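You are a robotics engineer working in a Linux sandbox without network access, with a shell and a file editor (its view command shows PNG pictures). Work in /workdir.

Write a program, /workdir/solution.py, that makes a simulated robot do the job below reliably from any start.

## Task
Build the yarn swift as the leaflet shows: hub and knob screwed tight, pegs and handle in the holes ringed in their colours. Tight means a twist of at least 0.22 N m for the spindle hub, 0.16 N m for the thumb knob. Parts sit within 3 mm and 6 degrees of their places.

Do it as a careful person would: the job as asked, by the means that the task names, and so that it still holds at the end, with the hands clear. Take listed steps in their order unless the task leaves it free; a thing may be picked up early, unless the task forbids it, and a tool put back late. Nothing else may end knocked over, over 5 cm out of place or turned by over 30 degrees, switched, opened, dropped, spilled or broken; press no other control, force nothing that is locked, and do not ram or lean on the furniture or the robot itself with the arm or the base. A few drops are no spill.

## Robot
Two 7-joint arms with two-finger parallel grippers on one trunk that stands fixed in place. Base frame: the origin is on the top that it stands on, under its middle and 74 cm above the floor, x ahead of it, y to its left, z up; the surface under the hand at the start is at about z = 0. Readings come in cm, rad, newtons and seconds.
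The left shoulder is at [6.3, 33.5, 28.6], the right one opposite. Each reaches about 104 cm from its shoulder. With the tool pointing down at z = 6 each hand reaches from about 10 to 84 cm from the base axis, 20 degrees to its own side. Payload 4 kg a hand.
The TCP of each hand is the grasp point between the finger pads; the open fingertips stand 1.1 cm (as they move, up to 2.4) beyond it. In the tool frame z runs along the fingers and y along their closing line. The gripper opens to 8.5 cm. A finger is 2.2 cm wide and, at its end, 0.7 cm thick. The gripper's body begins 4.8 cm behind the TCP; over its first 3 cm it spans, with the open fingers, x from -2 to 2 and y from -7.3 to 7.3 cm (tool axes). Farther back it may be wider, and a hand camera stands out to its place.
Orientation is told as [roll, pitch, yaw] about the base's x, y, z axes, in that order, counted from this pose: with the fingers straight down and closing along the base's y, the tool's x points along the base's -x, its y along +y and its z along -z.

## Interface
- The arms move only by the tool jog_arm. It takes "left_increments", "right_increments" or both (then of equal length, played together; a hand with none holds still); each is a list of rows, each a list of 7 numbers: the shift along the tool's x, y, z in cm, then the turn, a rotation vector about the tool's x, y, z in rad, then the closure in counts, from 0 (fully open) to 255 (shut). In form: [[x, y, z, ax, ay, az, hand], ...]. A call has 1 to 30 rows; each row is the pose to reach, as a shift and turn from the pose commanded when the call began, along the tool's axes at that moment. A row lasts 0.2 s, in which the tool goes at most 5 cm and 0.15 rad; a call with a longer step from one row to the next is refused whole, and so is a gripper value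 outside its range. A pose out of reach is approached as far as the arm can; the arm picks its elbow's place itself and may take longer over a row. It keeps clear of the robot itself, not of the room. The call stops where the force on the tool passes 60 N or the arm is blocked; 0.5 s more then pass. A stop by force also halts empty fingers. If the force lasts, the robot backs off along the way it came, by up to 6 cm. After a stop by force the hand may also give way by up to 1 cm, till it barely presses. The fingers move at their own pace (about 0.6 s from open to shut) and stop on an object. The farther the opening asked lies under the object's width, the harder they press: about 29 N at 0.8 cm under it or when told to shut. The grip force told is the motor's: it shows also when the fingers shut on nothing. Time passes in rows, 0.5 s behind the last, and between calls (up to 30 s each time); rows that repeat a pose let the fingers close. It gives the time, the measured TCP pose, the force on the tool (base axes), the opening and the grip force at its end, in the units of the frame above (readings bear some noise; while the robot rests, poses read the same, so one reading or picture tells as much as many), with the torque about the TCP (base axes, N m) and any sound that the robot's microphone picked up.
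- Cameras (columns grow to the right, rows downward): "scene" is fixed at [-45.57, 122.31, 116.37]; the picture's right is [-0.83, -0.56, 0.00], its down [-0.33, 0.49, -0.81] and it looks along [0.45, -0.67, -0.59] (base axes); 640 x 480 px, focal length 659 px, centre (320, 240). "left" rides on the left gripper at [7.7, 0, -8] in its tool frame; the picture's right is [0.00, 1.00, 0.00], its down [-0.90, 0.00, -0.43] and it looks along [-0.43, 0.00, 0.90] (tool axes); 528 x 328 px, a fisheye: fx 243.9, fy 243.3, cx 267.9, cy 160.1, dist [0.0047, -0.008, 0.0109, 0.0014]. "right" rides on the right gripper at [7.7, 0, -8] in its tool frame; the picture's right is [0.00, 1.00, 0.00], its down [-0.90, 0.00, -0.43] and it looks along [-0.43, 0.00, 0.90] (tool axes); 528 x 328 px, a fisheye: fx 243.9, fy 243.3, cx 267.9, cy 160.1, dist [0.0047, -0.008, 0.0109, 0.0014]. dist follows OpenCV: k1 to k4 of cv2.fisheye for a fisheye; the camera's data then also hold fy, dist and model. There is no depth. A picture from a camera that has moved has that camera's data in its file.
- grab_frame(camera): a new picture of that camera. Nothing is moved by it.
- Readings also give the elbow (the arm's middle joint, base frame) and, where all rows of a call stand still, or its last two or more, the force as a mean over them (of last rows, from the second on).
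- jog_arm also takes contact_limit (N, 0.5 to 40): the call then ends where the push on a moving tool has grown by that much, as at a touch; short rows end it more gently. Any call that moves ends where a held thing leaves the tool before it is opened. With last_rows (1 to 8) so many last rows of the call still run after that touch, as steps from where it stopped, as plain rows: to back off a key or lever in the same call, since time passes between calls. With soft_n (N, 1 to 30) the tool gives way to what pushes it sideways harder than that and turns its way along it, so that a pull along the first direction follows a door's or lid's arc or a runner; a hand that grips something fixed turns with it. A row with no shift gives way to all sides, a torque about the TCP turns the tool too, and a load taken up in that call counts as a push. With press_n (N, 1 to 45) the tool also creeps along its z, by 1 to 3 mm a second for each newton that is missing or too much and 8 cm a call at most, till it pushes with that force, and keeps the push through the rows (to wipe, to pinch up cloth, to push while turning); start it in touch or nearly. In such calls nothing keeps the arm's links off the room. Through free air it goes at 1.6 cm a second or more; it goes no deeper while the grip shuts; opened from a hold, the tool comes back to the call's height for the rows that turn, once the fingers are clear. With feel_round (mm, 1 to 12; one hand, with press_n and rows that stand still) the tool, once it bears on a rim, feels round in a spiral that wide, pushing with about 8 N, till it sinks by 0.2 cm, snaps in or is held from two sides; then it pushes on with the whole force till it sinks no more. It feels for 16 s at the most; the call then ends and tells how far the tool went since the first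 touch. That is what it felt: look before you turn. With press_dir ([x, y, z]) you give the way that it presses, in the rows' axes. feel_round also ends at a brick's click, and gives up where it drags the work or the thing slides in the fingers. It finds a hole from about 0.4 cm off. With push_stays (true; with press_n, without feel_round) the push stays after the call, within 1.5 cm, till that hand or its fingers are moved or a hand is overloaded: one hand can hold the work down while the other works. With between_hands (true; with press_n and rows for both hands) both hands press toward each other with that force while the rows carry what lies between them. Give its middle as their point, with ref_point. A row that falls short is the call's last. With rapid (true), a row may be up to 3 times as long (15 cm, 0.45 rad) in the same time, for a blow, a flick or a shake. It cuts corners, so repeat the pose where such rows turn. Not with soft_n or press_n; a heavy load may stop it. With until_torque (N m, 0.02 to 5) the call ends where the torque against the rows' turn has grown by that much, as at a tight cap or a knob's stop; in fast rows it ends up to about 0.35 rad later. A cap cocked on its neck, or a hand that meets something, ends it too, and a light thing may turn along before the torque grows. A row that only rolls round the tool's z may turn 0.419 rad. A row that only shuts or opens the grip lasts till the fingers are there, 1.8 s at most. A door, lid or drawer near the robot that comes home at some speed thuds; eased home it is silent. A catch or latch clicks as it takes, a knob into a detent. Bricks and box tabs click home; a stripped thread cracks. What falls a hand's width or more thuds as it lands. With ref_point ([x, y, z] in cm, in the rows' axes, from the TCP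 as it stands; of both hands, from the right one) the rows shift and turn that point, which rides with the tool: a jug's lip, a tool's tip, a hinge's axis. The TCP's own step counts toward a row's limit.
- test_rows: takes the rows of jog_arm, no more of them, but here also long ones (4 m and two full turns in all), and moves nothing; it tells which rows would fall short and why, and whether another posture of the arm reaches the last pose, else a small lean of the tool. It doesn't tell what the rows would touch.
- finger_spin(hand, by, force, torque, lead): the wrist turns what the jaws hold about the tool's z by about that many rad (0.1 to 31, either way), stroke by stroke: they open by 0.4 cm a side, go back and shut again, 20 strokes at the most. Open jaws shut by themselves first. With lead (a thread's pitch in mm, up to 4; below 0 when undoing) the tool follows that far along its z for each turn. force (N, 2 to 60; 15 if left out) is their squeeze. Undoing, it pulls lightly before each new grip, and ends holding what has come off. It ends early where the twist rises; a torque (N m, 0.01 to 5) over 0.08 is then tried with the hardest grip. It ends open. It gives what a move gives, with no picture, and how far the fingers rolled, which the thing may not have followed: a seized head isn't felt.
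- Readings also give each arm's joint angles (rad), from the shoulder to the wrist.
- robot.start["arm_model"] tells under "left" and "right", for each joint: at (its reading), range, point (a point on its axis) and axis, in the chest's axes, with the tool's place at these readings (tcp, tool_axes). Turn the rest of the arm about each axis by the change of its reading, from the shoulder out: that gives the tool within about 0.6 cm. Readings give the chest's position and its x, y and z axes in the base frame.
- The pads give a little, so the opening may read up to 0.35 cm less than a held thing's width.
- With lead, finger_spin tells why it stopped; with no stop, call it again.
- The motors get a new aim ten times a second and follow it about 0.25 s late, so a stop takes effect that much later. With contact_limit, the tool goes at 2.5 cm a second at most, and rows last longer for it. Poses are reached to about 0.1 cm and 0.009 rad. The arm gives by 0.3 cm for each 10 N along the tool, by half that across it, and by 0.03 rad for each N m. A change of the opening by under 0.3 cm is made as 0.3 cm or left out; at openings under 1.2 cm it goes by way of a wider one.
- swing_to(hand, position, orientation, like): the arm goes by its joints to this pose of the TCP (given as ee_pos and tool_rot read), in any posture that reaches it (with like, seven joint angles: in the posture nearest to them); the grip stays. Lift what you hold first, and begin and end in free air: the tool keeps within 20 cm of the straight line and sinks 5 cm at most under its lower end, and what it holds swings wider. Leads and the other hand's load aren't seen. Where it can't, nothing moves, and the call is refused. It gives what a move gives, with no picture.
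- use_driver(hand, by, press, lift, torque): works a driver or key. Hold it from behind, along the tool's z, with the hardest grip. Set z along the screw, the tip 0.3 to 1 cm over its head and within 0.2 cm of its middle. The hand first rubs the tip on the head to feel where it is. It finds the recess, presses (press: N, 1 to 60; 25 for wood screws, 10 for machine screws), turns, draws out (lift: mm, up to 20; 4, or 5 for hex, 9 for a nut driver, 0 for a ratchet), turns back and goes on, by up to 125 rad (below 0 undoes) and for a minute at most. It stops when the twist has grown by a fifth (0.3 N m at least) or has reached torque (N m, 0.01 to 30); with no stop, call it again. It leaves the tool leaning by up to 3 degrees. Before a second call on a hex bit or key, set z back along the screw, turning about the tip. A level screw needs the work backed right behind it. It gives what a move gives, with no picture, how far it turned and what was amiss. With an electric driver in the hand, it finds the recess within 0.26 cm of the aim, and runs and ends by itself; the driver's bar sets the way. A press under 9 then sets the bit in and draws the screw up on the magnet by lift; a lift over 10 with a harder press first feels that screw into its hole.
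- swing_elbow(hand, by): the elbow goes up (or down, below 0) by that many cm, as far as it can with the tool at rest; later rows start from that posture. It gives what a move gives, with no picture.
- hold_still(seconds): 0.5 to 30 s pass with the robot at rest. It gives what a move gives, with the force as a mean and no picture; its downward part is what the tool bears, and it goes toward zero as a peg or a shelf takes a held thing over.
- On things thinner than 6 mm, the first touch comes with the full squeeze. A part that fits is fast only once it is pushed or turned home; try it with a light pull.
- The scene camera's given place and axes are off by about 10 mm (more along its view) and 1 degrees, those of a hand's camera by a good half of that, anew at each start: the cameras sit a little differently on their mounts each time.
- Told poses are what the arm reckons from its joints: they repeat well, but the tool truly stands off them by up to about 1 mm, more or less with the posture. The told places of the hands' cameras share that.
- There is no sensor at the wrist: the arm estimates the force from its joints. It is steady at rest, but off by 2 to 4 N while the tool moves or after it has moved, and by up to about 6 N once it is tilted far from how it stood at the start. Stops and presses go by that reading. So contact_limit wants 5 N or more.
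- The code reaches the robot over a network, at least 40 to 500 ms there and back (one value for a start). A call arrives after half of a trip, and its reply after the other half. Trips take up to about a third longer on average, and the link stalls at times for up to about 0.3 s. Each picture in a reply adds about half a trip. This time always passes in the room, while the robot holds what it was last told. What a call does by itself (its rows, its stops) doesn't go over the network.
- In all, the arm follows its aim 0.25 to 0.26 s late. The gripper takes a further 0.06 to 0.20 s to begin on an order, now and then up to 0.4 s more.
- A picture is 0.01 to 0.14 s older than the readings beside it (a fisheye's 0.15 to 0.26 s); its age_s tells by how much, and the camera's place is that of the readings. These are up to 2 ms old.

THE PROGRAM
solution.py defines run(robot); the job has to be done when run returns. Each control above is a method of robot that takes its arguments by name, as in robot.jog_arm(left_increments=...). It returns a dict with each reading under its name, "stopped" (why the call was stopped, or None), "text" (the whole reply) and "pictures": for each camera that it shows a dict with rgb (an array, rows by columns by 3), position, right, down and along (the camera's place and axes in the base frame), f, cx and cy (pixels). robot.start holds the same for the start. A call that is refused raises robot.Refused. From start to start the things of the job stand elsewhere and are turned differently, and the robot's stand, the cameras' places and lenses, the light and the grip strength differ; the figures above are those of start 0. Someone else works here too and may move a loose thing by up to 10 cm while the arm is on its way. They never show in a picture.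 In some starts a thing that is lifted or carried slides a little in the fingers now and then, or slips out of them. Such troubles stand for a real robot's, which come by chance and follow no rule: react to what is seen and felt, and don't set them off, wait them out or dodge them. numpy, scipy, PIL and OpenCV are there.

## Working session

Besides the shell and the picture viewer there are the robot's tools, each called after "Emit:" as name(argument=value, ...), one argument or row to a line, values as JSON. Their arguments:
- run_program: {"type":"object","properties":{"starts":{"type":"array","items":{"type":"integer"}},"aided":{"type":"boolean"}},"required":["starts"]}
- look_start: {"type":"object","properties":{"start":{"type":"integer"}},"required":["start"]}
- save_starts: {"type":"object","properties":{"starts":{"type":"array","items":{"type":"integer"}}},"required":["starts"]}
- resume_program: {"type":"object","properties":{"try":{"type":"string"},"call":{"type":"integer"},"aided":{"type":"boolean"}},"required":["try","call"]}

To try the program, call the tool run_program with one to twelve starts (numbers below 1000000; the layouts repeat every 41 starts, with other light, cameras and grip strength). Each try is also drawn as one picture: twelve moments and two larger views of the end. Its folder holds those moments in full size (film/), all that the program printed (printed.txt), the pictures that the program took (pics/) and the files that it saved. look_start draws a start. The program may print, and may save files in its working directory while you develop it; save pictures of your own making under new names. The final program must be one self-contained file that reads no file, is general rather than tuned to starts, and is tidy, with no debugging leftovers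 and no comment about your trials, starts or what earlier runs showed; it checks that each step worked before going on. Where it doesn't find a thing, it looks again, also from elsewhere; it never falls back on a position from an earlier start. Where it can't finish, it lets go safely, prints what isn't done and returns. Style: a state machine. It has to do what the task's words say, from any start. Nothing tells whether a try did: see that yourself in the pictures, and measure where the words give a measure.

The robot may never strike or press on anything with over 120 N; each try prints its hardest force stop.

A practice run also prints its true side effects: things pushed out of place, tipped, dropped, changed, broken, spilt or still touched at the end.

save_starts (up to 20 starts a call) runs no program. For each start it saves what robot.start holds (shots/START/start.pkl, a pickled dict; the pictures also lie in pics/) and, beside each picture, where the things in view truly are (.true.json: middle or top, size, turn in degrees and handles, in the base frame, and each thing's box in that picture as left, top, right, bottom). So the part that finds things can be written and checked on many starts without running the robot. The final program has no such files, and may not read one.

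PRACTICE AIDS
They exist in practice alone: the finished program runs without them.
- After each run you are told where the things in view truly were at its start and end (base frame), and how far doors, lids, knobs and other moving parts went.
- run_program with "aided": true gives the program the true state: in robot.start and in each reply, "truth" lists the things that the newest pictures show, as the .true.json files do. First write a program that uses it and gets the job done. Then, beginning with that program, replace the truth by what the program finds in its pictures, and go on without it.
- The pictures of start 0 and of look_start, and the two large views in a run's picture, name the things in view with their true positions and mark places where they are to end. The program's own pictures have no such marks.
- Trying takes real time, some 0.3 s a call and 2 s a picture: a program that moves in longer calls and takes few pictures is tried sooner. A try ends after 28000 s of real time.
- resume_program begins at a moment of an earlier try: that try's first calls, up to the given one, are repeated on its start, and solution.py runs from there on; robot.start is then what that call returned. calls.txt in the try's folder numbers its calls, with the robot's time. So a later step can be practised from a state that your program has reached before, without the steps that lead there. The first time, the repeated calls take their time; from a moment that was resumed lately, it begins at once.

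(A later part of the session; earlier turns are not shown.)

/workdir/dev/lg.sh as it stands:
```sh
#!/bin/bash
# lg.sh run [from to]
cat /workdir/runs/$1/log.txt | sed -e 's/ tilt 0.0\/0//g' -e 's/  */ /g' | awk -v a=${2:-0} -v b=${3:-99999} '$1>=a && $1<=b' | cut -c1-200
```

```bash
cd /workdir; sed -n 1,200p src/b_shapes.py | sed -n 1,135p
```

```text
# ---------------------------------------------------------------- shapes

BLUE, BROWN, TAN, YELLOW, GREEN, TEAL, RED, GREY, DARK, MINT, STEEL, HIDDEN, NOTHING = range(13)


class Solid:
    """A convex piece of one colour, spanned between two polygons of equal corner count."""

    def __init__(self, bottom, top, colour):
        n = len(bottom)
        self.colour = colour
        self.corners = np.vstack([bottom, top]).astype(float)
        self.low, self.high = self.corners.min(0), self.corners.max(0)
        self.centre = (self.low + self.high) / 2
        self.radius = norm(self.corners - self.centre).max()
        i, j = np.arange(n), (np.arange(n) + 1) % n
        faces = np.vstack([np.c_[i, j, j + n], [[0, 1, 2], [n, n + 1, n + 2]]])
        a, b, c = (self.corners[faces[:, k]] for k in range(3))
        normals = np.cross(b - a, c - a)
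        normals *= (np.sign(np.sum(normals * (a - self.centre), 1)) / norm(normals))[:, None]
        self.normals, self.offsets = normals, np.sum(normals * a, 1)
        self.edges = np.vstack([np.c_[i, j], np.c_[i + n, j + n], np.c_[j, j + n]])
        self.edge_faces = np.vstack([np.c_[i, np.full(n, n)], np.c_[i, np.full(n, n + 1)], np.c_[i, j]])
        self.is_mark = (self.high - self.low).min() < 0.05

    def hit(self, origin, rays):
        """How far along each unit ray the solid begins; inf where the ray misses it."""
        distance = np.full(len(rays), np.inf)
        to_centre = self.centre - origin
        near = np.flatnonzero(to_centre @ to_centre - np.maximum(rays @ to_centre, 0) ** 2 < self.radius ** 2)
        if len(near):
            slope = rays[near] @ self.normals.T
            t = (self.offsets - self.normals @ origin) / np.where(np.abs(slope) < 1e-9, 1e-9, slope)
            enter = np.where(slope <= -1e-9, t, -np.inf).max(1)
            leave = np.where(slope > -1e-9, t, np.inf).min(1)
            distance[near] = np.where((enter < leave) & (enter > 0), enter, np.inf)
        return distance

    def outline(self, eye, spacing):
        """Points on the silhouette as seen from eye, an angle of spacing apart, with their outward directions."""
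        front = self.normals @ eye > self.offsets
        edges = self.edges[front[self.edge_faces[:, 0]] != front[self.edge_faces[:, 1]]]
        start, along = self.corners[edges[:, 0]], self.corners[edges[:, 1]] - self.corners[edges[:, 0]]
        sight = start + along / 2 - eye
        seen_length = np.cumsum(norm(np.cross(along, sight)) / norm(sight) ** 2)
        if not len(edges):
            return start, along
        steps = np.interp(np.arange(spacing / 2, seen_length[-1], spacing), np.r_[0, seen_length], np.arange(len(edges) + 1))
        index = steps.astype(int)
        points = start[index] + along[index] * (steps - index)[:, None]
        outward = np.cross(along[index], points - eye)
        return points, outward * (np.sign(np.sum(outward * (points - self.centre), 1)) / norm(outward))[:, None]

    def skin(self, spacing):
        """Points all over the surface, about spacing apart."""
        axes = [np.linspace(a, b, int((b - a) / spacing) + 2) for a, b in zip(self.low, self.high)]
        points = np.stack(np.meshgrid(*axes), -1).reshape(-1, 3)
        height = points @ self.normals.T - self.offsets
        face, outside = height.argmax(1), height.max(1)
        return (points - self.normals[face] * outside[:, None])[np.abs(outside) < 0.55 * spacing]


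def box(x, y, z, colour):
    square = [(x[0], y[0]), (x[1], y[0]), (x[1], y[1]), (x[0], y[1])]
    return Solid(np.c_[square, [z[0]] * 4], np.c_[square, [z[1]] * 4], colour)


def turned(profile, colour, x=0.0, sides=24):
    """The solids of a turned shape, given as (height, radius) pairs, about an upright axis through x."""
    angles = (np.arange(sides) + 0.5) * 2 * np.pi / sides
    rims = [np.c_[x + r * np.cos(angles), r * np.sin(angles), np.full(sides, z)] for z, r in profile]
    return [Solid(a, b, colour) for a, b in zip(rims, rims[1:]) if b[0, 2] != a[0, 2]]


def mark(x, z, radius, colour, layer=1):
    """A painted disc, or the mouth of a hole, on a level face; a negative layer puts it on an underside."""
    return turned([(z, radius), (z + 0.004 * layer, radius)], colour, x)


def glare(profile):
    """The flat top of a lacquered part, which mirrors the room and so may show any colour."""
    return mark(0, *profile[-1], HIDDEN)


def notched_bar(length, width, height, notch_up, colour):
    y, gap = (-width / 2, width / 2), width / 2 + 0.05
    web = (0, height / 2) if notch_up else (height / 2, height)
    return [box((-length / 2, -gap), y, (0, height), colour), box((gap, length / 2), y, (0, height), colour),
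            box((-gap, gap), y, web, colour)]


def swift_arm(notch_up, colour):
    solids = notched_bar(40, 3, ARM_HEIGHT, notch_up, colour) + mark(0, 1.1 if notch_up else ARM_HEIGHT, 0.41, DARK)
    solids += mark(0, 0 if notch_up else 1.1, 0.41, DARK, -1)
    for side in (-1, 1):
        solids += mark(side * PEG_HOLE, ARM_HEIGHT, 1.17, GREEN) + mark(side * PEG_HOLE, ARM_HEIGHT, 0.6, colour, 2)
        for x in (9.5, PEG_HOLE, 15.5):
            solids += mark(side * x, ARM_HEIGHT, 0.5, DARK, 3)
    return solids


def foot_bar(notch_up):
    pads = [solid for side in (-1, 1) for solid in mark(side * 11.3, 0, 1.25, DARK, -1)]
    return notched_bar(26, 3.6, FOOT_HEIGHT, notch_up, BROWN) + pads


class Shape:
    """What one kind of thing looks like. Its origin is the middle of its underside; a bar lies along x."""

    def __init__(self, solids, is_turned=False, skin_spacing=0.6):
        self.solids, self.is_turned = solids, is_turned
        self.colour = solids[0].colour
        self.bulk = [solid for solid in solids if not solid.is_mark]
        self.corners = np.vstack([solid.corners for solid in self.bulk])
        self.size = np.ptp(self.corners, axis=0)
        self.middle = self.corners.min(0) + self.size / 2
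        self.cloud = np.vstack([solid.skin(skin_spacing) for solid in self.bulk])
        self.boxes = np.array([[solid.low, solid.high] for solid in self.bulk])


FOOT_HEIGHT, HUB_HEIGHT, RING_HEIGHT, ARM_HEIGHT = 2.7, 3.0, 0.8, 2.2
STUD_TOP, SPINDLE_LENGTH, TENON, PITCH = 4.1, 8.0, 1.3, 0.125
PEG_HOLE, HANDLE_HOLE, BLOCK_HOLES, BLOCK_HEIGHT = 12.5, 18.6, (-9.0, -4.5, 0.0, 4.5, 9.0), 2.4
PEG_PROFILE = np.array([(0, 0.36), (0.3, 0.45), (TENON, 0.45), (TENON, 0.66), (8.35, 0.66), (8.55, 0.88), (9.0, 0.88), (9.4, 0.51)])
HANDLE_PROFILE = np.array([(0, 0.38), (0.3, 0.47), (TENON, 0.47), (TENON, 0.8), (2.75, 1.05), (4.35, 1.09), (5.3, 0.58)])

SHAPES = {
    "studded foot bar": Shape(foot_bar(True) + turned([(1.35, 0.38), (STUD_TOP, 0.38)], STEEL)),
    "cross foot bar": Shape(foot_bar(False) + mark(0, FOOT_HEIGHT, 0.43, DARK) + mark(0, 1.35, 0.43, DARK, -1)),
    "lower arm": Shape(swift_arm(True, TAN)),
    "upper arm": Shape(swift_arm(False, YELLOW) + mark(HANDLE_HOLE, ARM_HEIGHT, 1.17, RED)
                       + mark(HANDLE_HOLE, ARM_HEIGHT, 0.6, YELLOW, 2) + mark(HANDLE_HOLE, ARM_HEIGHT, 0.5, DARK, 3)),
    "spindle hub": Shape(turned([(0, 1.79), (HUB_HEIGHT, 1.79)], TAN) + mark(0, 0, 0.43, DARK, -1)
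                         + turned([(HUB_HEIGHT, 0.37), (SPINDLE_LENGTH, 0.37)], STEEL), True),
```

```bash
cd /workdir; for r in runs/03[2345]_*; do grep -h -A14 "INSERT \(lower\|upper\) arm" $r/log.txt | grep -h "lowered\|felt" | sed -e 's/  */ /g' | awk -v r=$r '{printf "%s:%s ", $2, $3} END {print r}'; done
```

```text
lowered:3.09 felt:0.08 lowered:0.02 runs/032_start10
lowered:4.09 felt:-0.08 lowered:2.01 felt:0.03 runs/032_start11
lowered:3.13 felt:-0.05 lowered:0.17 runs/032_start15
lowered:3.09 felt:-0.01 lowered:1.98 felt:0.01 runs/032_start16
lowered:0.02 lowered:1.89 felt:-0.07 runs/032_start20
lowered:3.07 felt:-0.12 lowered:0.01 runs/032_start21
lowered:3.09 felt:2.48 felt:2.26 lowered:0.06 runs/032_start22
lowered:3.09 felt:-0.08 lowered:1.95 felt:-0.09 runs/032_start24
lowered:3.09 felt:-0.08 lowered:3.08 felt:-0.02 runs/032_start25
lowered:-0.0 lowered:-0.0 runs/032_start26
lowered:3.1 felt:0.03 lowered:0.07 runs/032_start27
lowered:-0.02 lowered:-0.02 runs/032_start6
lowered:4.17 felt:-0.08 lowered:-0.01 runs/033_start41
lowered:0.04 lowered:0.01 runs/033_start42
runs/033_start43
lowered:3.05 felt:-0.05 lowered:1.97 felt:-0.02 runs/033_start44
lowered:0.06 lowered:0.08 runs/033_start48
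lowered:-0.02 lowered:1.93 felt:1.23 felt:0.47 lowered:3.0 felt:1.94 felt:-0.07 runs/033_start50
lowered:3.17 felt:0.03 lowered:2.07 felt:0.08 runs/033_start53
lowered:4.18 felt:0.04 lowered:2.05 felt:0.01 runs/033_start55
lowered:0.06 lowered:0.03 runs/033_start60
lowered:0.03 lowered:0.03 runs/033_start64
lowered:0.03 lowered:0.08 runs/033_start69
lowered:0.07 lowered:2.1 felt:0.06 runs/033_start70
lowered:0.03 lowered:-0.02 runs/034_start43
lowered:3.04 felt:-0.09 lowered:1.91 felt:-0.09 runs/034_start45
lowered:3.08 felt:-0.09 lowered:3.01 felt:1.81 felt:-0.18 runs/034_start46
lowered:0.12 lowered:1.94 felt:-0.08 runs/034_start49
lowered:-0.02 lowered:0.02 runs/034_start50
lowered:0.03 lowered:0.11 runs/034_start54
lowered:3.03 felt:-0.19 lowered:0.01 runs/034_start57
lowered:4.1 felt:-0.04 lowered:0.11 runs/034_start58
lowered:0.03 lowered:0.05 runs/034_start59
lowered:0.04 lowered:1.98 felt:-0.05 runs/034_start61
lowered:3.09 felt:0.04 lowered:2.03 felt:0.05 runs/034_start65
lowered:3.08 felt:-0.05 lowered:-0.0 runs/034_start84
lowered:0.02 lowered:0.05 runs/035_start101
lowered:0.03 lowered:2.04 felt:-0.05 runs/035_start105
lowered:-0.02 lowered:2.01 felt:0.83 felt:0.75 runs/035_start108
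lowered:3.15 felt:2.51 felt:1.48 runs/035_start110
lowered:0.03 runs/035_start125
lowered:3.03 felt:-0.08 lowered:0.0 runs/035_start43
lowered:0.04 lowered:0.07 runs/035_start82
lowered:3.09 felt:-0.29 runs/035_start85
lowered:0.0 lowered:1.95 felt:-0.03 runs/035_start87
lowered:-0.0 lowered:2.01 felt:-0.06 runs/035_start91
lowered:3.11 felt:0.04 lowered:2.08 felt:0.07 runs/035_start94
lowered:4.23 felt:3.62 felt:2.59 lowered:-0.03 runs/035_start96
```

```bash
cd /workdir; dev/lg.sh 035_start91 | cut -c1-200 | grep -v "^ *[0-9.]* *\(stroke\|tighten\|find \|\[\|elbow\)" | sed -n 20,130p
```

```text
 108.9 BUILT studded foot bar
 108.9 PLAN cross foot bar
 108.9 saved, call 64 real 172.15
 116.8 try cross foot bar right 2.74 from [ 0.51 49.11 2.79 4.2 0. 0. ] to [ 0.81 30.26 2.79 4.07 0. 0. ] open 5.4 True True
 116.8 PICK cross foot bar
 126.2 confirm cross foot bar matched 1.0 like 1.0 sight 0.72 moved [-0.33 0.04] [cross [-0.09 -0.13 -0.05] y-0.7]
 130.8 grasp off [ 0.02 0. -0.1 ]
 134.0 CARRY cross foot bar
 138.3 INSERT cross foot bar
 138.3 hold 1.94 1.94 slid [ 0.04 -0.03 0. ] -0.06 [cross [-0.05 -0.11 -0.05] y-0.5]
 138.3 swift matched 0.95 like 0.82 [studded [-0.03 -0.15 -0.05] y-0.4]
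 140.1 hold 1.92 1.92 slid [ 0.02 0. -0.03] 0.07 [cross [ 0.01 -0.11 -0.06] y-0.6 tilt 0.1/0]
 140.1 swift matched 0.97 like 0.83 [studded [-0.03 -0.14 -0.05] y-0.4]
 141.7 over [-0. 0.02 3.06]
 145.3 lowered 0.01 [-0.7 -0.3 0.5]
 145.3 CHECK cross foot bar
 148.2 swift matched 0.97 like 0.98 [studded [-0.02 -0.07 -0.05] y-0.4]
 148.2 sits cross foot bar [ 0.01 0. -0.01] matched 0.99 like 0.85 0.62 [cross [-0.1 -0.07 -0.06] y-0.7 tilt 0.2/0]
 148.2 BUILT cross foot bar
 148.2 PLAN spindle hub
 148.2 saved, call 88 real 222.64
 148.2 try spindle hub right 3.14 from [ 1.28 66.44 2.67 2.32 -0. -0. ] to [ 0.78 52.3 2.67 1.25 0. -0. ] open 5.38 True True
 148.2 PICK spindle hub
 156.4 confirm spindle hub matched 0.9 like 0.92 sight 1.0 moved [-0.15 0.03] [spindle [-0.06 -0.08 -0.03] tilt 90.0/90]
 160.9 grasp off [ 0.05 -0.01 -0.06]
 163.9 CARRY spindle hub
 170.7 SET_DOWN spindle hub
 170.7 hold 1.62 1.62 slid [-0.06 0.1 0.08] 0.6 [spindle [-0.21 0.06 -0.17] tilt 90.3/90]
 174.9 set down -0.08
 177.8 confirm spindle hub matched 0.73 like 0.9 sight 1.0 moved [ 0.26 -0.06] [spindle [-0.08 -0.1 -0.02] tilt 90.0/90]
 177.8 PLAN spindle hub
 177.8 saved, call 106 real 260.7
 177.8 try spindle hub right 2.4 from [ 0.8 52.78 2.78 1.22 0.79 -0. ] to [ 0.81 52.71 2.55 1.21 -0.79 -0. ] open 5.38 True True
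 177.8 PICK spindle hub
 182.2 confirm spindle hub matched 0.85 like 1.0 sight 1.0 moved [ 0.07 -0.1 ] [spindle [ 0.01 -0.19 -0.02] tilt 90.0/90]
 186.5 grasp off [-0.05 -0.02 -0.01]
 189.8 CARRY spindle hub
 196.5 SET_DOWN spindle hub
 196.5 hold 1.3 1.3 slid [-0.14 -0.02 -0.03] 0.19 [spindle [-0.14 0.12 -0.01] tilt 0.4/1]
 201.2 set down 0.04
 204.4 confirm spindle hub matched 0.74 like 0.82 sight 1.0 moved [-0.15 -0.16] [spindle [-0.24 -0.01 0. ] ]
 204.4 PLAN spindle hub
 204.4 saved, call 124 real 297.78
 204.4 try spindle hub right 0.42 from [ 0.83 52.9 3.6 1.79 -0. -0. ] to [ 0.93 33.39 7. 4.04 -0. -0. ] open 5.38 True True
 204.4 PICK spindle hub
 209.0 confirm spindle hub matched 0.84 like 0.86 sight 1.0 moved [ 0.15 -0.2 ] [spindle [-0.09 -0.21 0. ] ]
 213.5 grasp off [0.06 0.02 0.04]
 216.7 CARRY spindle hub
 227.8 INSERT spindle hub
 227.8 hold 1.52 1.52 slid [ 0.19 -0.11 0.15] 0.65 [spindle [-0.14 0.17 0.94] tilt 0.7/0]
 227.8 swift matched 0.98 like 0.94 [studded [ 0.01 -0.14 -0.05] y-0.4]
 230.0 hold 1.52 1.52 slid [ 0.06 -0.01 0.06] 0.25 [spindle [-0.15 0.24 0.91] tilt 0.2/0]
 230.0 swift matched 0.99 like 0.83 [studded [-0.01 -0.12 -0.05] y-0.4]
 232.0 over [0.06 0.04 1.6 ]
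 233.1 lowered 1.48 [-0.3 -0.9 0.7]
 238.4 | ['the right tool went since the first touch: [-0.01, 0.36, -0.67]', 'stopped in row 5 (right hand): it sank and bears again, or is held from two sides'] z 8.08 F [0.7 0.2 1.3]
 238.4 felt 0.83 [-0.01 0.36]
 255.6 | ['the right tool went since the first touch: [-0.15, 0.01, -0.11]'] z 7.92 F [ 5.1 -2.3 7.8]
 255.6 felt 0.67 [-0.18 0.4 ]
 257.6 hold 1.57 1.57 slid [-0.11 0.04 -0.02] -0.47 [spindle [-0.16 0.19 0.76] tilt 0.3/1]
 257.6 swift matched 0.08 like 0.44 [studded [ 0.13 0.18 -2.25] y-1.8 tilt 0.0/1]
 257.6 swift matched 0.21 like 0.62 [studded [-0.04 -1.14 -2.25] y-0.0 tilt 0.0/1]
 259.8 swift matched 0.0 like 0.12 [studded [ 0.29 0.28 -11.25] y-0.4 tilt 0.0/1]
 259.8 swift matched 0.07 like 0.17 [studded [ -1.18 0.01 -11.25] y-0.0 tilt 0.0/1]
 259.8 TROUBLE INSERT the swift isn't where it stood 
 259.8 RECOVER spindle hub
 263.0 CARRY spindle hub
 266.3 SET_DOWN spindle hub
 266.3 hold 0.73 1.35 slid [-0.5 0.35 -1.22] 44.17 [spindle [ 0.44 -1.54 0.08] tilt 44.9/13]
 268.1 | ['stopped in row 4 (right hand): the force on the tool passed its limit at 63 N (the readings are from after the stop)'] z 8.9 F [-0.7 -0.5 3. ]
 268.1 TROUBLE SET_DOWN the arm stopped short (stopped in row 4 (right hand): the force on the tool passed its limit at 63 N (the readings are from after the stop); the commanded pose is now the measu
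 268.1 RECOVER spindle hub
 270.9 CARRY spindle hub
 275.5 | ['stopped in row 20 (right hand): the force on the tool passed its limit at 85 N (the readings are from after the stop)'] z 11.5 F [ 1.2 -0.2 1.8]
 275.5 TROUBLE CARRY the arm stopped short (stopped in row 20 (right hand): the force on the tool passed its limit at 85 N (the readings are from after the stop); the commanded pose is now the measure
 275.5 RECOVER spindle hub
 278.3 CARRY spindle hub
 280.6 | ['stopped in row 8 (right hand): the held thing left the tool'] z 6.95 F [3. 4.8 2.6]
 280.6 TROUBLE CARRY the arm stopped short (stopped in row 8 (right hand): the held thing left the tool; the commanded pose is now the measured one) 
 280.6 RECOVER spindle hub
 283.2 TROUBLE RECOVER the spindle hub slipped out of the fingers 
 283.2 RECOVER spindle hub
 285.5 SEARCH spindle hub
 286.5 | ['heard: thud'] z 16.02 F [0.3 0.5 2.4]
 299.8 swift matched 0.0 like 0.07 [studded [14.21 -3.25 -0.05] y-11.1]
 299.8 swift matched 0.02 like 0.1 [studded [13.06 -3.11 -0.05] y-8.3]
 299.8 swift matched 0.81 like 0.66 [studded [-0.18 -0.08 -0.05] y-0.2]
 299.8 settle spindle hub [0.41, 0.88]
 299.8 settled [11.38 -3.19 7.31] [0. 0. 1.] [spindle [-0.22 -0.09 -0.09] tilt 0.4/0]
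 299.8 PLAN spindle hub
 299.8 saved, call 173 real 454.82
 307.4 try spindle hub left 0.81 from [-1.42 36.59 6.9 4.04 0. -0.01] to [-1.42 36.59 6.9 4.04 0. -0.01] open 5.38 True True
 307.4 PICK spindle hub
 316.4 confirm spindle hub matched 0.62 like 0.8 sight 1.0 moved [0.24 0.1 ] [spindle [ 0.03 0.01 -0.09] tilt 0.4/0]
 320.9 grasp off [ 0.03 -0.06 -0. ]
 328.6 SCREW spindle hub
 480.8 | ['stopped in row 4 (left hand): the torque grew by the amount asked'] z 5.77 F [-0.3 2.2 2.1]
 487.1 | ['stopped in row 2 (left hand): the torque grew by the amount asked'] z 5.8 F [-0.2 1. -3.7]
 509.6 | ['stopped in row 2 (left hand): the torque grew by the amount asked'] z 5.81 F [-1.5 0. -1.9]
 516.0 | ['stopped in row 2 (left hand): the torque grew by the amount asked'] z 5.79 F [-1.7 -0.7 2.2]
 516.0 CHECK spindle hub
 518.9 swift matched 0.65 like 0.84 [studded [ 0.02 -0.06 -0.05] y-0.3]
 518.9 swift matched 0.64 like 0.84 [studded [ 0.02 -0.07 -0.05] y-0.3]
 518.9 sits spindle hub [-0.05 -0. -0.18] matched 0.48 like 0.79 1.0 [spindle [-0.02 -0.06 -0.18] ]
 518.9 BUILT spindle hub
 518.9 PLAN bearing ring
 518.9 saved, call 270 real 793.25
 518.9 try bearing ring left 0.74 from [-0.91 40.13 2.45 4.32 0. 0. ] to [-1.44 36.99 8.15 4.32 0. 0. ] open 4.9 True True
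 518.9 PICK bearing ring
 524.4 confirm bearing ring matched 0.72 like 1.0 sight 1.0 moved [-0.06 0.08] [bearing [-0.01 0.04 0. ] ]
 529.0 grasp off [ 0.04 -0.05 -0.06]
```

```bash
cd /workdir/dev; cat v5.py; cat t22.py; cat dv.py; sed -n 135,200p ../src/b_shapes.py
```

```text
"""v5.py run:t ... : in-hand part, raw + labels + nominal outline"""
from dv import *
S=src('abcdefg'); ims=[]; cache={}
for a in sys.argv[1:]:
  run,t=a.split(':')
  if run not in cache: cache[run]=run_views(S,run)
  o,H,at=cache[run]
  for v in at(float(t)):
    P=[p for p in mparts(S,v.p)]; part=min(P,key=lambda p:np.linalg.norm(p.middle-v.tool[:3,3]))
    oth=[p for p in P if p is not part]
    ol=S['Outline'](v,part,oth,0.4); print(part.name,len(ol.points),len(ol.sought),S['likeness'](part,[v],P))
    k=3; im=overlay(v,[ol],k); lab=cv2.resize(COL[v.labels],None,fx=k,fy=k,interpolation=cv2.INTER_NEAREST)
    ims+=[i[60*k:300*k,170*k:370*k] for i in(im,lab)]
mont(ims,4 if len(ims)>2 else 2,1)
"""in-hand fits of pegs: counts of outline points"""
from dv import *
S=src('abcdefg')
for run in sys.argv[1:]:
  o,H,at=run_views(S,run)
  for l in open(f'/workdir/runs/{run}/log.txt'):
    if ' hold ' in l and ('skein' in l or 'winding' in l):
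      t=float(l.split()[0]); v=at(t)[0]
      P=mparts(S,v.p); part=min([p for p in P if p.name in('skein peg','winding handle')],key=lambda p:np.linalg.norm(p.middle-v.tool[:3,3])); oth=[p for p in P if p is not part]
      pad=v.tool@S['pose']((0,0,1.4)); m=S['fit'](part,[v],P,S['IN_HAND'],(0.4,.15,.1),pad)
      ol=S['Outline'](v,part,oth,0.1)
      print(run,t,part.name[:5],'lean %.0f'%np.degrees(S['tool_angles'](v.tool)[1]),'m %.2f'%m,'sought',len(ol.sought),'found',len(ol.points),'matched',len(ol.matched()),'like %.2f'%S['likeness'](part,[v],P)[0], l.split('[')[-2][-1:],l.split('[')[-1].strip())
import sys,glob,pickle,json,time
sys.path.insert(0,'/workdir/dev')
from mont import mont,load
import numpy as np
np.set_printoptions(precision=3,suppress=True,linewidth=200)
def src(*names):
    g={'__name__':'sol'}
    for f in sorted(glob.glob(__import__('os').environ.get('SRC','/workdir/src')+'/*.py')):
        if f.split('/')[-1][0] in names[0]: exec(compile(open(f).read(),f,'exec'),g)
    return g
def truths(o):
    T={}
    for p in o:
        for t in p['truth'] or []: T[(t['name'],tuple(t['centre']))]=t
    return list(T.values())
def tpose(S,t):
    n=t['name'].replace('yarn swift leaflet','leaflet'); sh=S['SHAPES'][n]
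    yaw=np.radians(t['yaw'])+(np.pi/2 if n in('leaflet','peg block') else 0)
    R=S['turn']([0,0,yaw])
    if t['tilt']>45: R=R@S['turn']([0,np.pi/2,0])
    c=np.array(t['centre'],float)
    T=S['pose'](c-R@sh.middle,R)
    T[2,3]+=t['foot_top_z'][0]-S['apply'](T,sh.corners)[:,2].min()
    return n,T
class FH: pass
def views_of(S,o,tint_from=None):
    H={}
    for h in('left','right'):
        ps=[p for p in o if p['hand']==h]
        if not ps: continue
        f=FH(); f.side=h; f.correction=np.eye(4); M=[]
        for p in ps:
            st=p['st']; tool=S['pose'](st[h+'_ee_pos'],S['Rotation'].from_euler('xyz',st[h+'_tool_rot']).as_matrix()@S['TOOL_DOWN'])
            M.append(S['inverse'](tool)@S['camera_pose'](p))
        M=np.array(M); f.told_mount=S['pose'](M[:,:3,3].mean(0),S['Rotation'].from_matrix(M[:,:3,:3]).mean().as_matrix()); H[h]=f
    V=[]
    for p in o:
        f=H[p['hand']]; f.opening=p['st'][p['hand']+'_width']; V.append(S['View'](p,f))
    for h,f in H.items(): f.table_tint=S['table_tint']([v for v in V if v.hand is f])
    for v in V: v.label()
    return V,H
COL=np.array([(90,130,220),(110,60,30),(240,170,100),(255,240,0),(0,170,0),(0,200,200),(255,0,0),(230,230,230),(0,0,0),(170,255,170),(255,0,255),(120,0,120),(0,0,0)],np.uint8)
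import cv2
def overlay(v,outs,k=2):
    im=cv2.resize(v.rgb.astype(np.uint8),None,fx=k,fy=k,interpolation=cv2.INTER_CUBIC)
    for o in outs:
        if o.view is not v or not len(o.points): continue
        P=v.project(o.points@o.part.pose[:3,:3].T+o.part.pose[:3,3])
        for q,c in((o.found,(0,255,0)),(P,(255,0,255))):
            for a in ((q+.5)*k).astype(int):
                if 0<=a[0]<im.shape[1] and 0<=a[1]<im.shape[0]: im[a[1],a[0]]=c
    return im
import re
def run_views(S,run):
    """views of a run with the mounts from its log"""
    o=load('/workdir/runs/'+run); H={}
    log=open('/workdir/runs/'+run+'/log.txt').read()
    m=re.search(r'/workdir/runs/(\w+)/state_',log); first=o
    while m:
        first=load('/workdir/runs/'+m.group(1)); m=re.search(r'/workdir/runs/(\w+)/state_',open('/workdir/runs/'+m.group(1)+'/log.txt').read())
    _,H=views_of(S,first[:6])
    for h,f in H.items():
        m=re.findall(r'mount %s \[(.*?)\] \[(.*?)\]'%h,log)
        if m: f.correction=S['pose'](np.array(m[-1][0].split(),float),S['turn'](np.radians(np.array(m[-1][1].split(),float))))
    def at(t):
        out=[]
        for p in o:
            if abs(p['t']-t)<0.06:
                f=H[p['hand']]; f.opening=p['st'][p['hand']+'_width']
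                if 'correction' in p: f.correction=p['correction']
                v=S['View'](p,f).label(); v.p=p; out.append(v)
        return out
    return o,H,at
def tparts(S,p):
    out=[]
    for t in p['truth']:
        if t['name'].replace('yarn swift leaflet','leaflet') in S['SHAPES']:
            n,T=tpose(S,t); out.append(S['Part'](n,T))
    return out
def mparts(S,p):
    return [S['Part'](n,T) for n,T in p['parts']]
                         + turned([(HUB_HEIGHT, 0.37), (SPINDLE_LENGTH, 0.37)], STEEL), True),
    "bearing ring": Shape(turned([(0, 1.55), (RING_HEIGHT, 1.55)], GREY) + mark(0, RING_HEIGHT, 0.42, DARK)
                          + mark(0, 0, 0.42, DARK, -1), True),
    "thumb knob": Shape(turned([(0, 1.68), (1.85, 1.68), (2.3, 1.19)], TEAL, sides=8) + mark(0, 0, 0.45, DARK, -1), True),
    "skein peg": Shape(turned(PEG_PROFILE, GREEN) + glare(PEG_PROFILE), True),
    "winding handle": Shape(turned(HANDLE_PROFILE, RED) + glare(HANDLE_PROFILE), True),
    "peg block": Shape([box((-11.2, 11.2), (-2.2, 2.2), (0, BLOCK_HEIGHT), BROWN)]
                       + [solid for x in BLOCK_HOLES for solid in mark(x, BLOCK_HEIGHT, 0.5, DARK)]),
    "leaflet": Shape([Solid([(-9.65, -21, 0), (9.65, -21, 0), (9.65, 21, 0), (-9.65, 21, 0)],
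                            [(3.2, -21, 26.5), (4.0, -21, 26.5), (4.0, 21, 26.5), (3.2, 21, 26.5)], GREY)], skin_spacing=1.5),
    "arm base": Shape(turned([(0, 4.7), (22, 4.7), (24, 5.6), (36, 5.6)], GREY, sides=16), True, skin_spacing=1.5),
    "trunk": Shape(turned([(0, 5.2), (8, 5.2)], GREY, sides=16) + [box((-14, 4.5), (-4.5, 4.5), (7.5, 10.5), DARK),
                                                                   box((-14, 2), (-3, 3), (10.5, 40), DARK)], skin_spacing=1.5),
}


def filled_block(holes):
    """The peg block and the pegs that stand in it, as one shape."""
    pegs = [solid for x in holes for solid in turned(PEG_PROFILE + (BLOCK_HEIGHT - TENON, 0), GREEN, x, sides=12)]
    return Shape(SHAPES["peg block"].solids + pegs, skin_spacing=1.5)


def fingertip(opening):
    """How far the fingertips stand beyond the TCP."""
    return np.interp(opening, [1.7, 3.25, 4.4, 5.9, 7.3, 8.5], [2.41, 2.34, 2.19, 1.9, 1.55, 1.12])


def gripper_boxes(opening):
    """The gripper, its camera and the wrist as boxes (low and high corner) in the tool frame."""
    half, tip = opening / 2, fingertip(opening)
    finger = [[(-1.1, half, tip - 0.8), (1.1, half + 0.75, tip)],
              [(-1.1, half, tip - 4.0), (1.1, half + 1.4, tip - 0.6)],
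              [(-1.9, half - 0.2, tip - 6.0), (1.9, half + 3.0, tip - 3.9)],
              [(-1.9, half / 2, -6.5), (1.9, min(7.3, half + 4.7), tip - 5.5)]]
    mirrored = [[(x0, -y1, z0), (x1, -y0, z1)] for (x0, y0, z0), (x1, y1, z1) in finger]
    body = [[(-2.0, -7.3, -10.0), (2.0, 7.3, -4.8)], [(-3.8, -4.3, -16.0), (3.8, 4.3, -7.8)],
            [(3.0, -2.2, -13.0), (10.0, 2.2, -7.4)], [(-4.7, -4.9, -36.0), (9.0, 4.9, -14.0)]]
    return np.array(finger + mirrored + body)


def finger_solids(opening):
    """What the hand's own camera sees of the gripper, in the tool frame."""
    def level(side, x, inner, outer, z):
        return [(-x, side * inner, z), (x, side * inner, z), (x, side * outer, z), (-x, side * outer, z)]

    half, tip = opening / 2, fingertip(opening)
    pieces = [((1.13, half - 0.03, half + 0.9, tip), (1.13, half - 0.03, half + 1.5, tip - 3.9)),
              ((1.95, half - 0.05, half + 1.3, tip - 4.1), (1.95, 0.4 + half / 5, 2.2 + half / 4, -7.2)),
              ((1.3, half + 0.5, half + 2.9, tip - 4.0), (1.3, 3.0, 7.0, -7.0))]
    return [box((-1.6, 1.6), (-3.0, 3.0), (-7.0, -4.8), HIDDEN)] + [
        Solid(level(side, *low), level(side, *high), HIDDEN) for side in (-1, 1) for low, high in pieces]


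def cast(eye, rays, bodies):
    """Distance, colour and solid (as its id) of what each unit ray meets first; bodies are (solids, pose) pairs."""
    distance, colour, which = np.full(len(rays), np.inf), np.full(len(rays), NOTHING), np.zeros(len(rays), np.int64)
    for solids, T in bodies:
        origin, local_rays = (eye - T[:3, 3]) @ T[:3, :3], rays @ T[:3, :3]
        for solid in solids:
            t = solid.hit(origin, local_rays)
            nearer = t < distance
            distance[nearer], colour[nearer], which[nearer] = t[nearer], solid.colour, id(solid)
    return distance, colour, which
```

```bash
cd /workdir; sed -n 95,300p src/c_vision.py
```

```text
            for solid in solids:
                pixels = self.project(apply(T, solid.outline(eye, 0.01)[0]))
                if len(pixels) > 2 and not solid.is_mark:
                    around = pixels - pixels.mean(0)
                    cv2.fillPoly(covered, [pixels[np.argsort(np.arctan2(*around.T))].round().astype(np.int32)], 1)
        return self.in_lens & (cv2.dilate(covered, np.ones((3, 3), np.uint8)) == 0)

    def labels_at(self, pixels):
        return sample(self.labels, pixels, cv2.INTER_NEAREST, HIDDEN)

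    def meets(self, points, bodies):
        """Colour and solid of what the sight lines through the points meet first."""
        rays = points - self.eye
        return cast(self.eye, rays / norm(rays)[:, None], bodies + [self.fingers])


def camera_pose(picture):
    axes = np.array([picture["right"], picture["down"], picture["along"]], float).T
    return pose(picture["position"], Rotation.from_matrix(axes).as_matrix())


def table_tint(views):
    """The tint of the table top in one camera's pictures: the densest cluster among the bluer tints."""
    tints = np.vstack([view.table_tints() for view in views])[:, :2]
    blueness = tints[:, 1] - tints[:, 0]
    tint = np.median(tints[blueness >= np.median(blueness)], 0)
    for _ in range(5):
        tint = tints[norm(tints - tint) < 0.05].mean(0)
    return tint


# ---------------------------------------------------------------- fitting shapes to pictures

class Outline:
    """The visible outline of one part in one view, and where the picture shows it."""

    def __init__(self, view, part, others, reach):
        self.view, self.part = view, part
        self.points = np.zeros((0, 3))
        self.normals = self.found = self.facing = self.sought = np.zeros((0, 2))
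        points, outward, colours = self.visible(others)
        if not len(points):
            return
        pixels = view.project(points)
        normals = view.project(points + 0.01 * outward) - pixels
        scale = norm(normals) / 0.01
        normals /= norm(normals)[:, None]
        offset, valid, in_sight = self.search(pixels, normals, colours, np.maximum(reach * scale, 2.5))
        self.points = apply(inverse(part.pose), points[valid])
        self.facing, self.sought = outward[valid, :2], outward[in_sight | valid, :2]
        self.normals, self.found = normals[valid], (pixels + offset[:, None] * normals)[valid]

    def visible(self, others):
        """Outline points that nothing covers and that have another colour beyond them."""
        view, part = self.view, self.part
        eye = apply(inverse(part.pose), view.eye)
        pieces = [(solid, *solid.outline(eye, 0.008 if solid.radius < 2 else 0.016)) for solid in part.shape.solids
                  if solid.radius / norm(solid.centre - eye) > 0.016 and solid.colour != HIDDEN]
        if not pieces:
            return (), (), ()
        points = apply(part.pose, np.vstack([p for _, p, _ in pieces]))
        outward = np.vstack([o for _, _, o in pieces]) @ part.pose[:3, :3].T
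        colours, solids = (np.concatenate([np.full(len(p), f(solid)) for solid, p, _ in pieces]) for f in (lambda s: s.colour, id))
        keep = view.labels_at(view.project(points)[None])[0] != HIDDEN if len(points) else np.zeros(0, bool)
        points, outward, colours, solids = points[keep], outward[keep], colours[keep], solids[keep]
        pixel = outward * norm(points - view.eye)[:, None] / view.focal[0]
        probes = np.vstack([points + k * pixel for k in (-2, -0.3, 0.7, 2.5)])
        distance, seen, met = (a.reshape(4, -1) for a in view.meets(probes, [part.body] + [other.body for other in others]))
        keep = ((met[1] == solids) & (seen[0] == colours) & (seen[2] != colours) & (seen[3] == seen[2]) & (seen[2] != HIDDEN)
                & (distance[2] > distance[1] - 0.3))
        is_spot = np.isin(solids, [id(solid) for solid, _, _ in pieces if solid.is_mark and solid.colour != part.shape.colour])
        return points[keep], outward[keep], np.where(is_spot, DARK, colours)[keep]

    def search(self, pixels, normals, colours, reach):
        """Along each normal: the offset at which the colour ends, first by the labels, then to a part of a pixel."""
        view = self.view
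        span = np.ceil(min(reach.max(), 40)) + 3
        steps = np.arange(-span, span + 1)
        line = pixels[:, None] + steps[:, None] * normals[:, None]
        labels = view.labels_at(line)
        inside = np.where((colours == DARK)[:, None], -sample(view.tints, line)[..., 2] / 0.4, LOOKS_LIKE[colours[:, None], labels])
        step = sum(inside[:, 2 - k:-3 - k] - inside[:, 3 + k:inside.shape[1] - 2 + k] for k in range(3)) / 3
        middle = steps[2:-3] + 0.5
        step = np.minimum(step, 1.5) * (np.abs(middle) <= reach[:, None]) * (labels[:, 5:] != HIDDEN) * (labels[:, :-5] != HIDDEN)
        best = (step * (1 - 0.3 * np.abs(middle) / reach[:, None])).argmax(1)
        valid = step[np.arange(len(best)), best] > 0.5
        in_sight = (labels[:, int(span) - 3:int(span) + 4] != HIDDEN).all(1)
        offset = middle[best]
        fine = np.arange(-3.5, 3.6, 0.5)
        along = np.c_[-normals[:, 1], normals[:, 0]]
        for _ in range(2):
            line = pixels[:, None] + (offset[:, None] + fine)[..., None] * normals[:, None]
            profile = sum(sample(view.rgb, line + k * along[:, None]) for k in (-1, 0, 1))
            inner, outer = profile[:, :3].mean(1), profile[:, -3:].mean(1)
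            contrast = outer - inner
            hue = outer - inner * (np.sum(outer * inner, 1) / (np.sum(inner * inner, 1) + 1))[:, None]
            contrast = np.where((norm(hue) > 0.25 * norm(contrast))[:, None], hue, contrast)
            slope = np.maximum(np.diff(np.sum(profile * contrast[:, None], 2), axis=1), 0) ** 2 + 1e-9
            slope *= np.exp(-(fine[1:] - 0.25) ** 2 / 12)
            offset = offset + np.sum(slope * (fine[1:] - 0.25), 1) / slope.sum(1)
        return offset, valid, in_sight

    def errors(self, part_pose, camera):
        """The distances, in pixels, between the projected outline and the one in the picture."""
        return np.sum((self.view.project(apply(part_pose, self.points), camera) - self.found) * self.normals, 1)

    def matched(self):
        """Which way the outline faces, seen from above, at each point that the picture bears out."""
        tolerance = np.maximum(1.5, 0.09 * self.view.focal[0] / norm(apply(self.part.pose, self.points) - self.view.eye))
        return self.facing[np.abs(self.errors(self.part.pose, self.view.camera)) < tolerance]


def motion(values):
    return pose(values[:3], turn(values[3:]))


def adjust(outlines_at, groups, reaches):
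    """Least squares on outlines, searched within each of the reaches in turn.

    A group is (things, frame, spread): parts that move as one about the frame, or one hand whose camera is corrected;
    spread is how far each of the six shifts and turns is expected to go, 0 for not at all. Returns the last outlines.
    """
    spread = np.array([s for _, _, s in groups], float)
    free = np.argwhere(spread > 0)
    total = np.zeros_like(spread)
    for reach in reaches:
        outlines = outlines_at(reach)
        used = [outline for outline in outlines if len(outline.points)]
        for softness in (2.0, 1.0, 0.5) if used else ():
            errors = [outline.errors(outline.part.pose, outline.view.camera) for outline in used]
            slopes = np.zeros((len(free), sum(map(len, errors))))
            for row, (g, k) in zip(slopes, free):
                things, frame, _ = groups[g]
                nudge, start = motion(np.eye(6)[k] * 1e-4), 0
                for outline, error in zip(used, errors):
                    if outline.part in things:
                        moved = outline.errors(frame @ nudge @ inverse(frame) @ outline.part.pose, outline.view.camera)
                    else:
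                        moved = outline.errors(outline.part.pose, outline.view.camera @ nudge) if outline.view.hand in things else error
                    row[start:start + len(error)] = (moved - error) / 1e-4
                    start += len(error)
            errors = np.concatenate(errors)
            weights = 0.3 / (1 + (errors / (softness * max(1.0, np.median(np.abs(errors)) * 2))) ** 2)
            stiffness = spread[spread > 0] ** -2.0
            step = np.zeros_like(spread)
            step[spread > 0] = -np.linalg.solve(slopes * weights @ slopes.T + np.diag(stiffness),
                                                slopes * weights @ errors + stiffness * total[spread > 0])
            total += step
            for (things, frame, _), values in zip(groups, step):
                for thing in things:
                    if frame is None:
                        thing.correction = thing.correction @ motion(values)
                    else:
                        thing.pose = frame @ motion(values) @ inverse(frame) @ thing.pose
    return outlines


class Part:
    """One thing on the table; pose is None while its place isn't known."""

    def __init__(self, name, T=None):
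        self.name, self.shape, self.pose = name, SHAPES[name], T
        self.last_seen = None  # where to look first while it is lost
        self.step = None  # the step that built it in
        self.hole = None  # where it stands in the peg block
        self.dead_ends = []  # poses from which it couldn't be brought to its place

    def lose(self):
        self.last_seen, self.pose, self.hole = self.middle, None, None

    def has_lain(self, T):
        """Whether the pose is much like one of its dead ends."""
        axis = 2 if self.shape.is_turned else 0
        return any(norm((T - old)[:3, 3]) < 2.5 and T[:3, axis] @ old[:3, axis] > 0.95 and T[2, 2] - old[2, 2] < 0.3 for old in self.dead_ends)

    @property
    def has_fallen(self):
        """Whether it has been lost before, and so may lie any way up."""
        return self.last_seen is not None

    @property
    def body(self):
        return self.shape.solids, self.pose

    @property
    def middle(self):
        return apply(self.pose, self.shape.middle)

    @property
    def cloud(self):
        return apply(self.pose, self.shape.cloud)

    @property
    def yaw(self):
        return azimuth(self.pose[:, 0])

    @property
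    def upright(self):
        return bool(self.pose[2, 2] > 0.95)
```

```bash
cd /workdir/dev; python3 v5.py 035_start91:227.8 035_start110:743.8; sed -n 1,75p ../src/d_find.py
```

```text
spindle hub 81 95 (np.float64(0.9536538461538459), np.float64(0.9307692317692308))
lower arm 30 173 (np.float64(0.1769363280991188), np.float64(0.42511346544780637))

# ---------------------------------------------------------------- finding things

TABLE_HALF = np.array([42.5, 62.5])
ON_TABLE = (3, 3, 0, 0, 0, 0.3)
ASKEW = (1.5, 1.5, 1.5, 0.15, 0.15, 0.15)
MOUNT_SPREAD = (0.6, 0.6, 0.6, 0.012, 0.012, 0.012)


def fit_groups(parts, views, others, groups, reaches, enough=20):
    """Adjust the groups to the parts' outlines; returns the share then matched, in all and in the worst direction, as a mean.

    With fewer than enough points of outline in sight, the share counts for less.
    """
    def outlines_at(reach):
        return [Outline(view, part, [other for other in everything if other is not part], reach) for view in views for part in parts]

    everything = parts + [other for other in others if other not in parts]
    outlines = adjust(outlines_at, groups, reaches)
    sought = np.vstack([np.zeros((0, 2))] + [outline.sought for outline in outlines])
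    matched = np.vstack([np.zeros((0, 2))] + [outline.matched() for outline in outlines])
    share, prior = len(matched) / max(enough, len(sought)), 4 * np.eye(2)
    return (share + np.linalg.eigvals(np.linalg.solve(sought.T @ sought + prior, matched.T @ matched + share * prior)).real.min()) / 2


def fit(part, views, others, spread=ON_TABLE, reaches=(1.0, 0.4), frame=None, enough=20):
    """Move the part onto its outline, about its middle unless a frame is given."""
    return fit_groups([part], views, others, [([part], pose(part.middle) if frame is None else frame, spread)], reaches, enough)


def calibrate(parts, views, others, reaches):
    """Correct the mounts of the cameras together with the places of the parts that they see."""
    hands = {view.hand.side: view.hand for view in views}.values()
    groups = [([part], pose(part.middle), ON_TABLE) for part in parts] + [([hand], None, MOUNT_SPREAD) for hand in hands]
    return fit_groups(parts, views, others, groups, reaches)


def likeness(part, views, others):
    """How well the pictures bear out the part at its pose, from 0 to 1, and how much of it is in sight, in views."""
    hits, counts, whole = np.zeros(3), np.zeros(3), 1e-9
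    bodies = [part.body] + [other.body for other in others if other is not part]
    for view in views:
        eye = apply(inverse(part.pose), view.eye)
        inner, outer = [], []
        for solid in part.shape.solids:
            size = solid.radius / norm(solid.centre - eye)
            points, outward = solid.outline(eye, min(size / 2, 0.02))
            if size > 0.006:
                inwards = 2 / np.maximum(solid.high - solid.low, 2 / 0.6)
                inner += [points + (solid.centre - points) * inwards - 0.15 * outward * (solid.radius > 2)]
                outer += [points + outward * np.maximum(0.5, 0.015 * norm(points - eye))[:, None]] * (not solid.is_mark)
        if not outer:
            continue
        inner, outer = (apply(part.pose, np.vstack(points)) for points in (inner, outer))
        points = np.vstack([inner, outer])
        pixels = view.project(points)[None]
        labels, brightness = view.labels_at(pixels)[0], sample(view.tints, pixels)[0, :, 2]
        _, colours, solids = view.meets(points, bodies)
        is_inner = np.arange(len(points)) < len(inner)
        own = np.isin(solids, [id(solid) for solid in part.shape.solids]) & is_inner
        seen = (labels != HIDDEN) & (colours != HIDDEN)
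        body = seen & own & (colours == part.shape.colour)
        if part.shape.colour == BROWN:
            body &= sample(view.near_green, pixels, cv2.INTER_NEAREST)[0] == 0
        if not body.any():
            continue
        around, detail = seen & ~is_inner & (colours != part.shape.colour), seen & own & (colours != part.shape.colour)
        same = labels == part.shape.colour
        shows_detail = np.where(colours == STEEL, (labels == GREY) | ~same & (sample(view.contrast, pixels)[0] > 0.03),
                                (labels == colours) | (brightness < np.median(brightness[body]) - 0.25))
        weight = body.sum() ** -0.5 / norm(part.middle - view.eye) ** 2
        hits += weight * np.array([(body & same).sum(), (around & ~same).sum(), (detail & shows_detail).sum()])
        counts += weight * np.array([body.sum(), around.sum(), detail.sum()])
        whole += (seen & own).sum() / len(inner)
    body, around, detail = np.where(counts > 0, hits / np.maximum(counts, 1e-12), (0, 1, 0.5))
```

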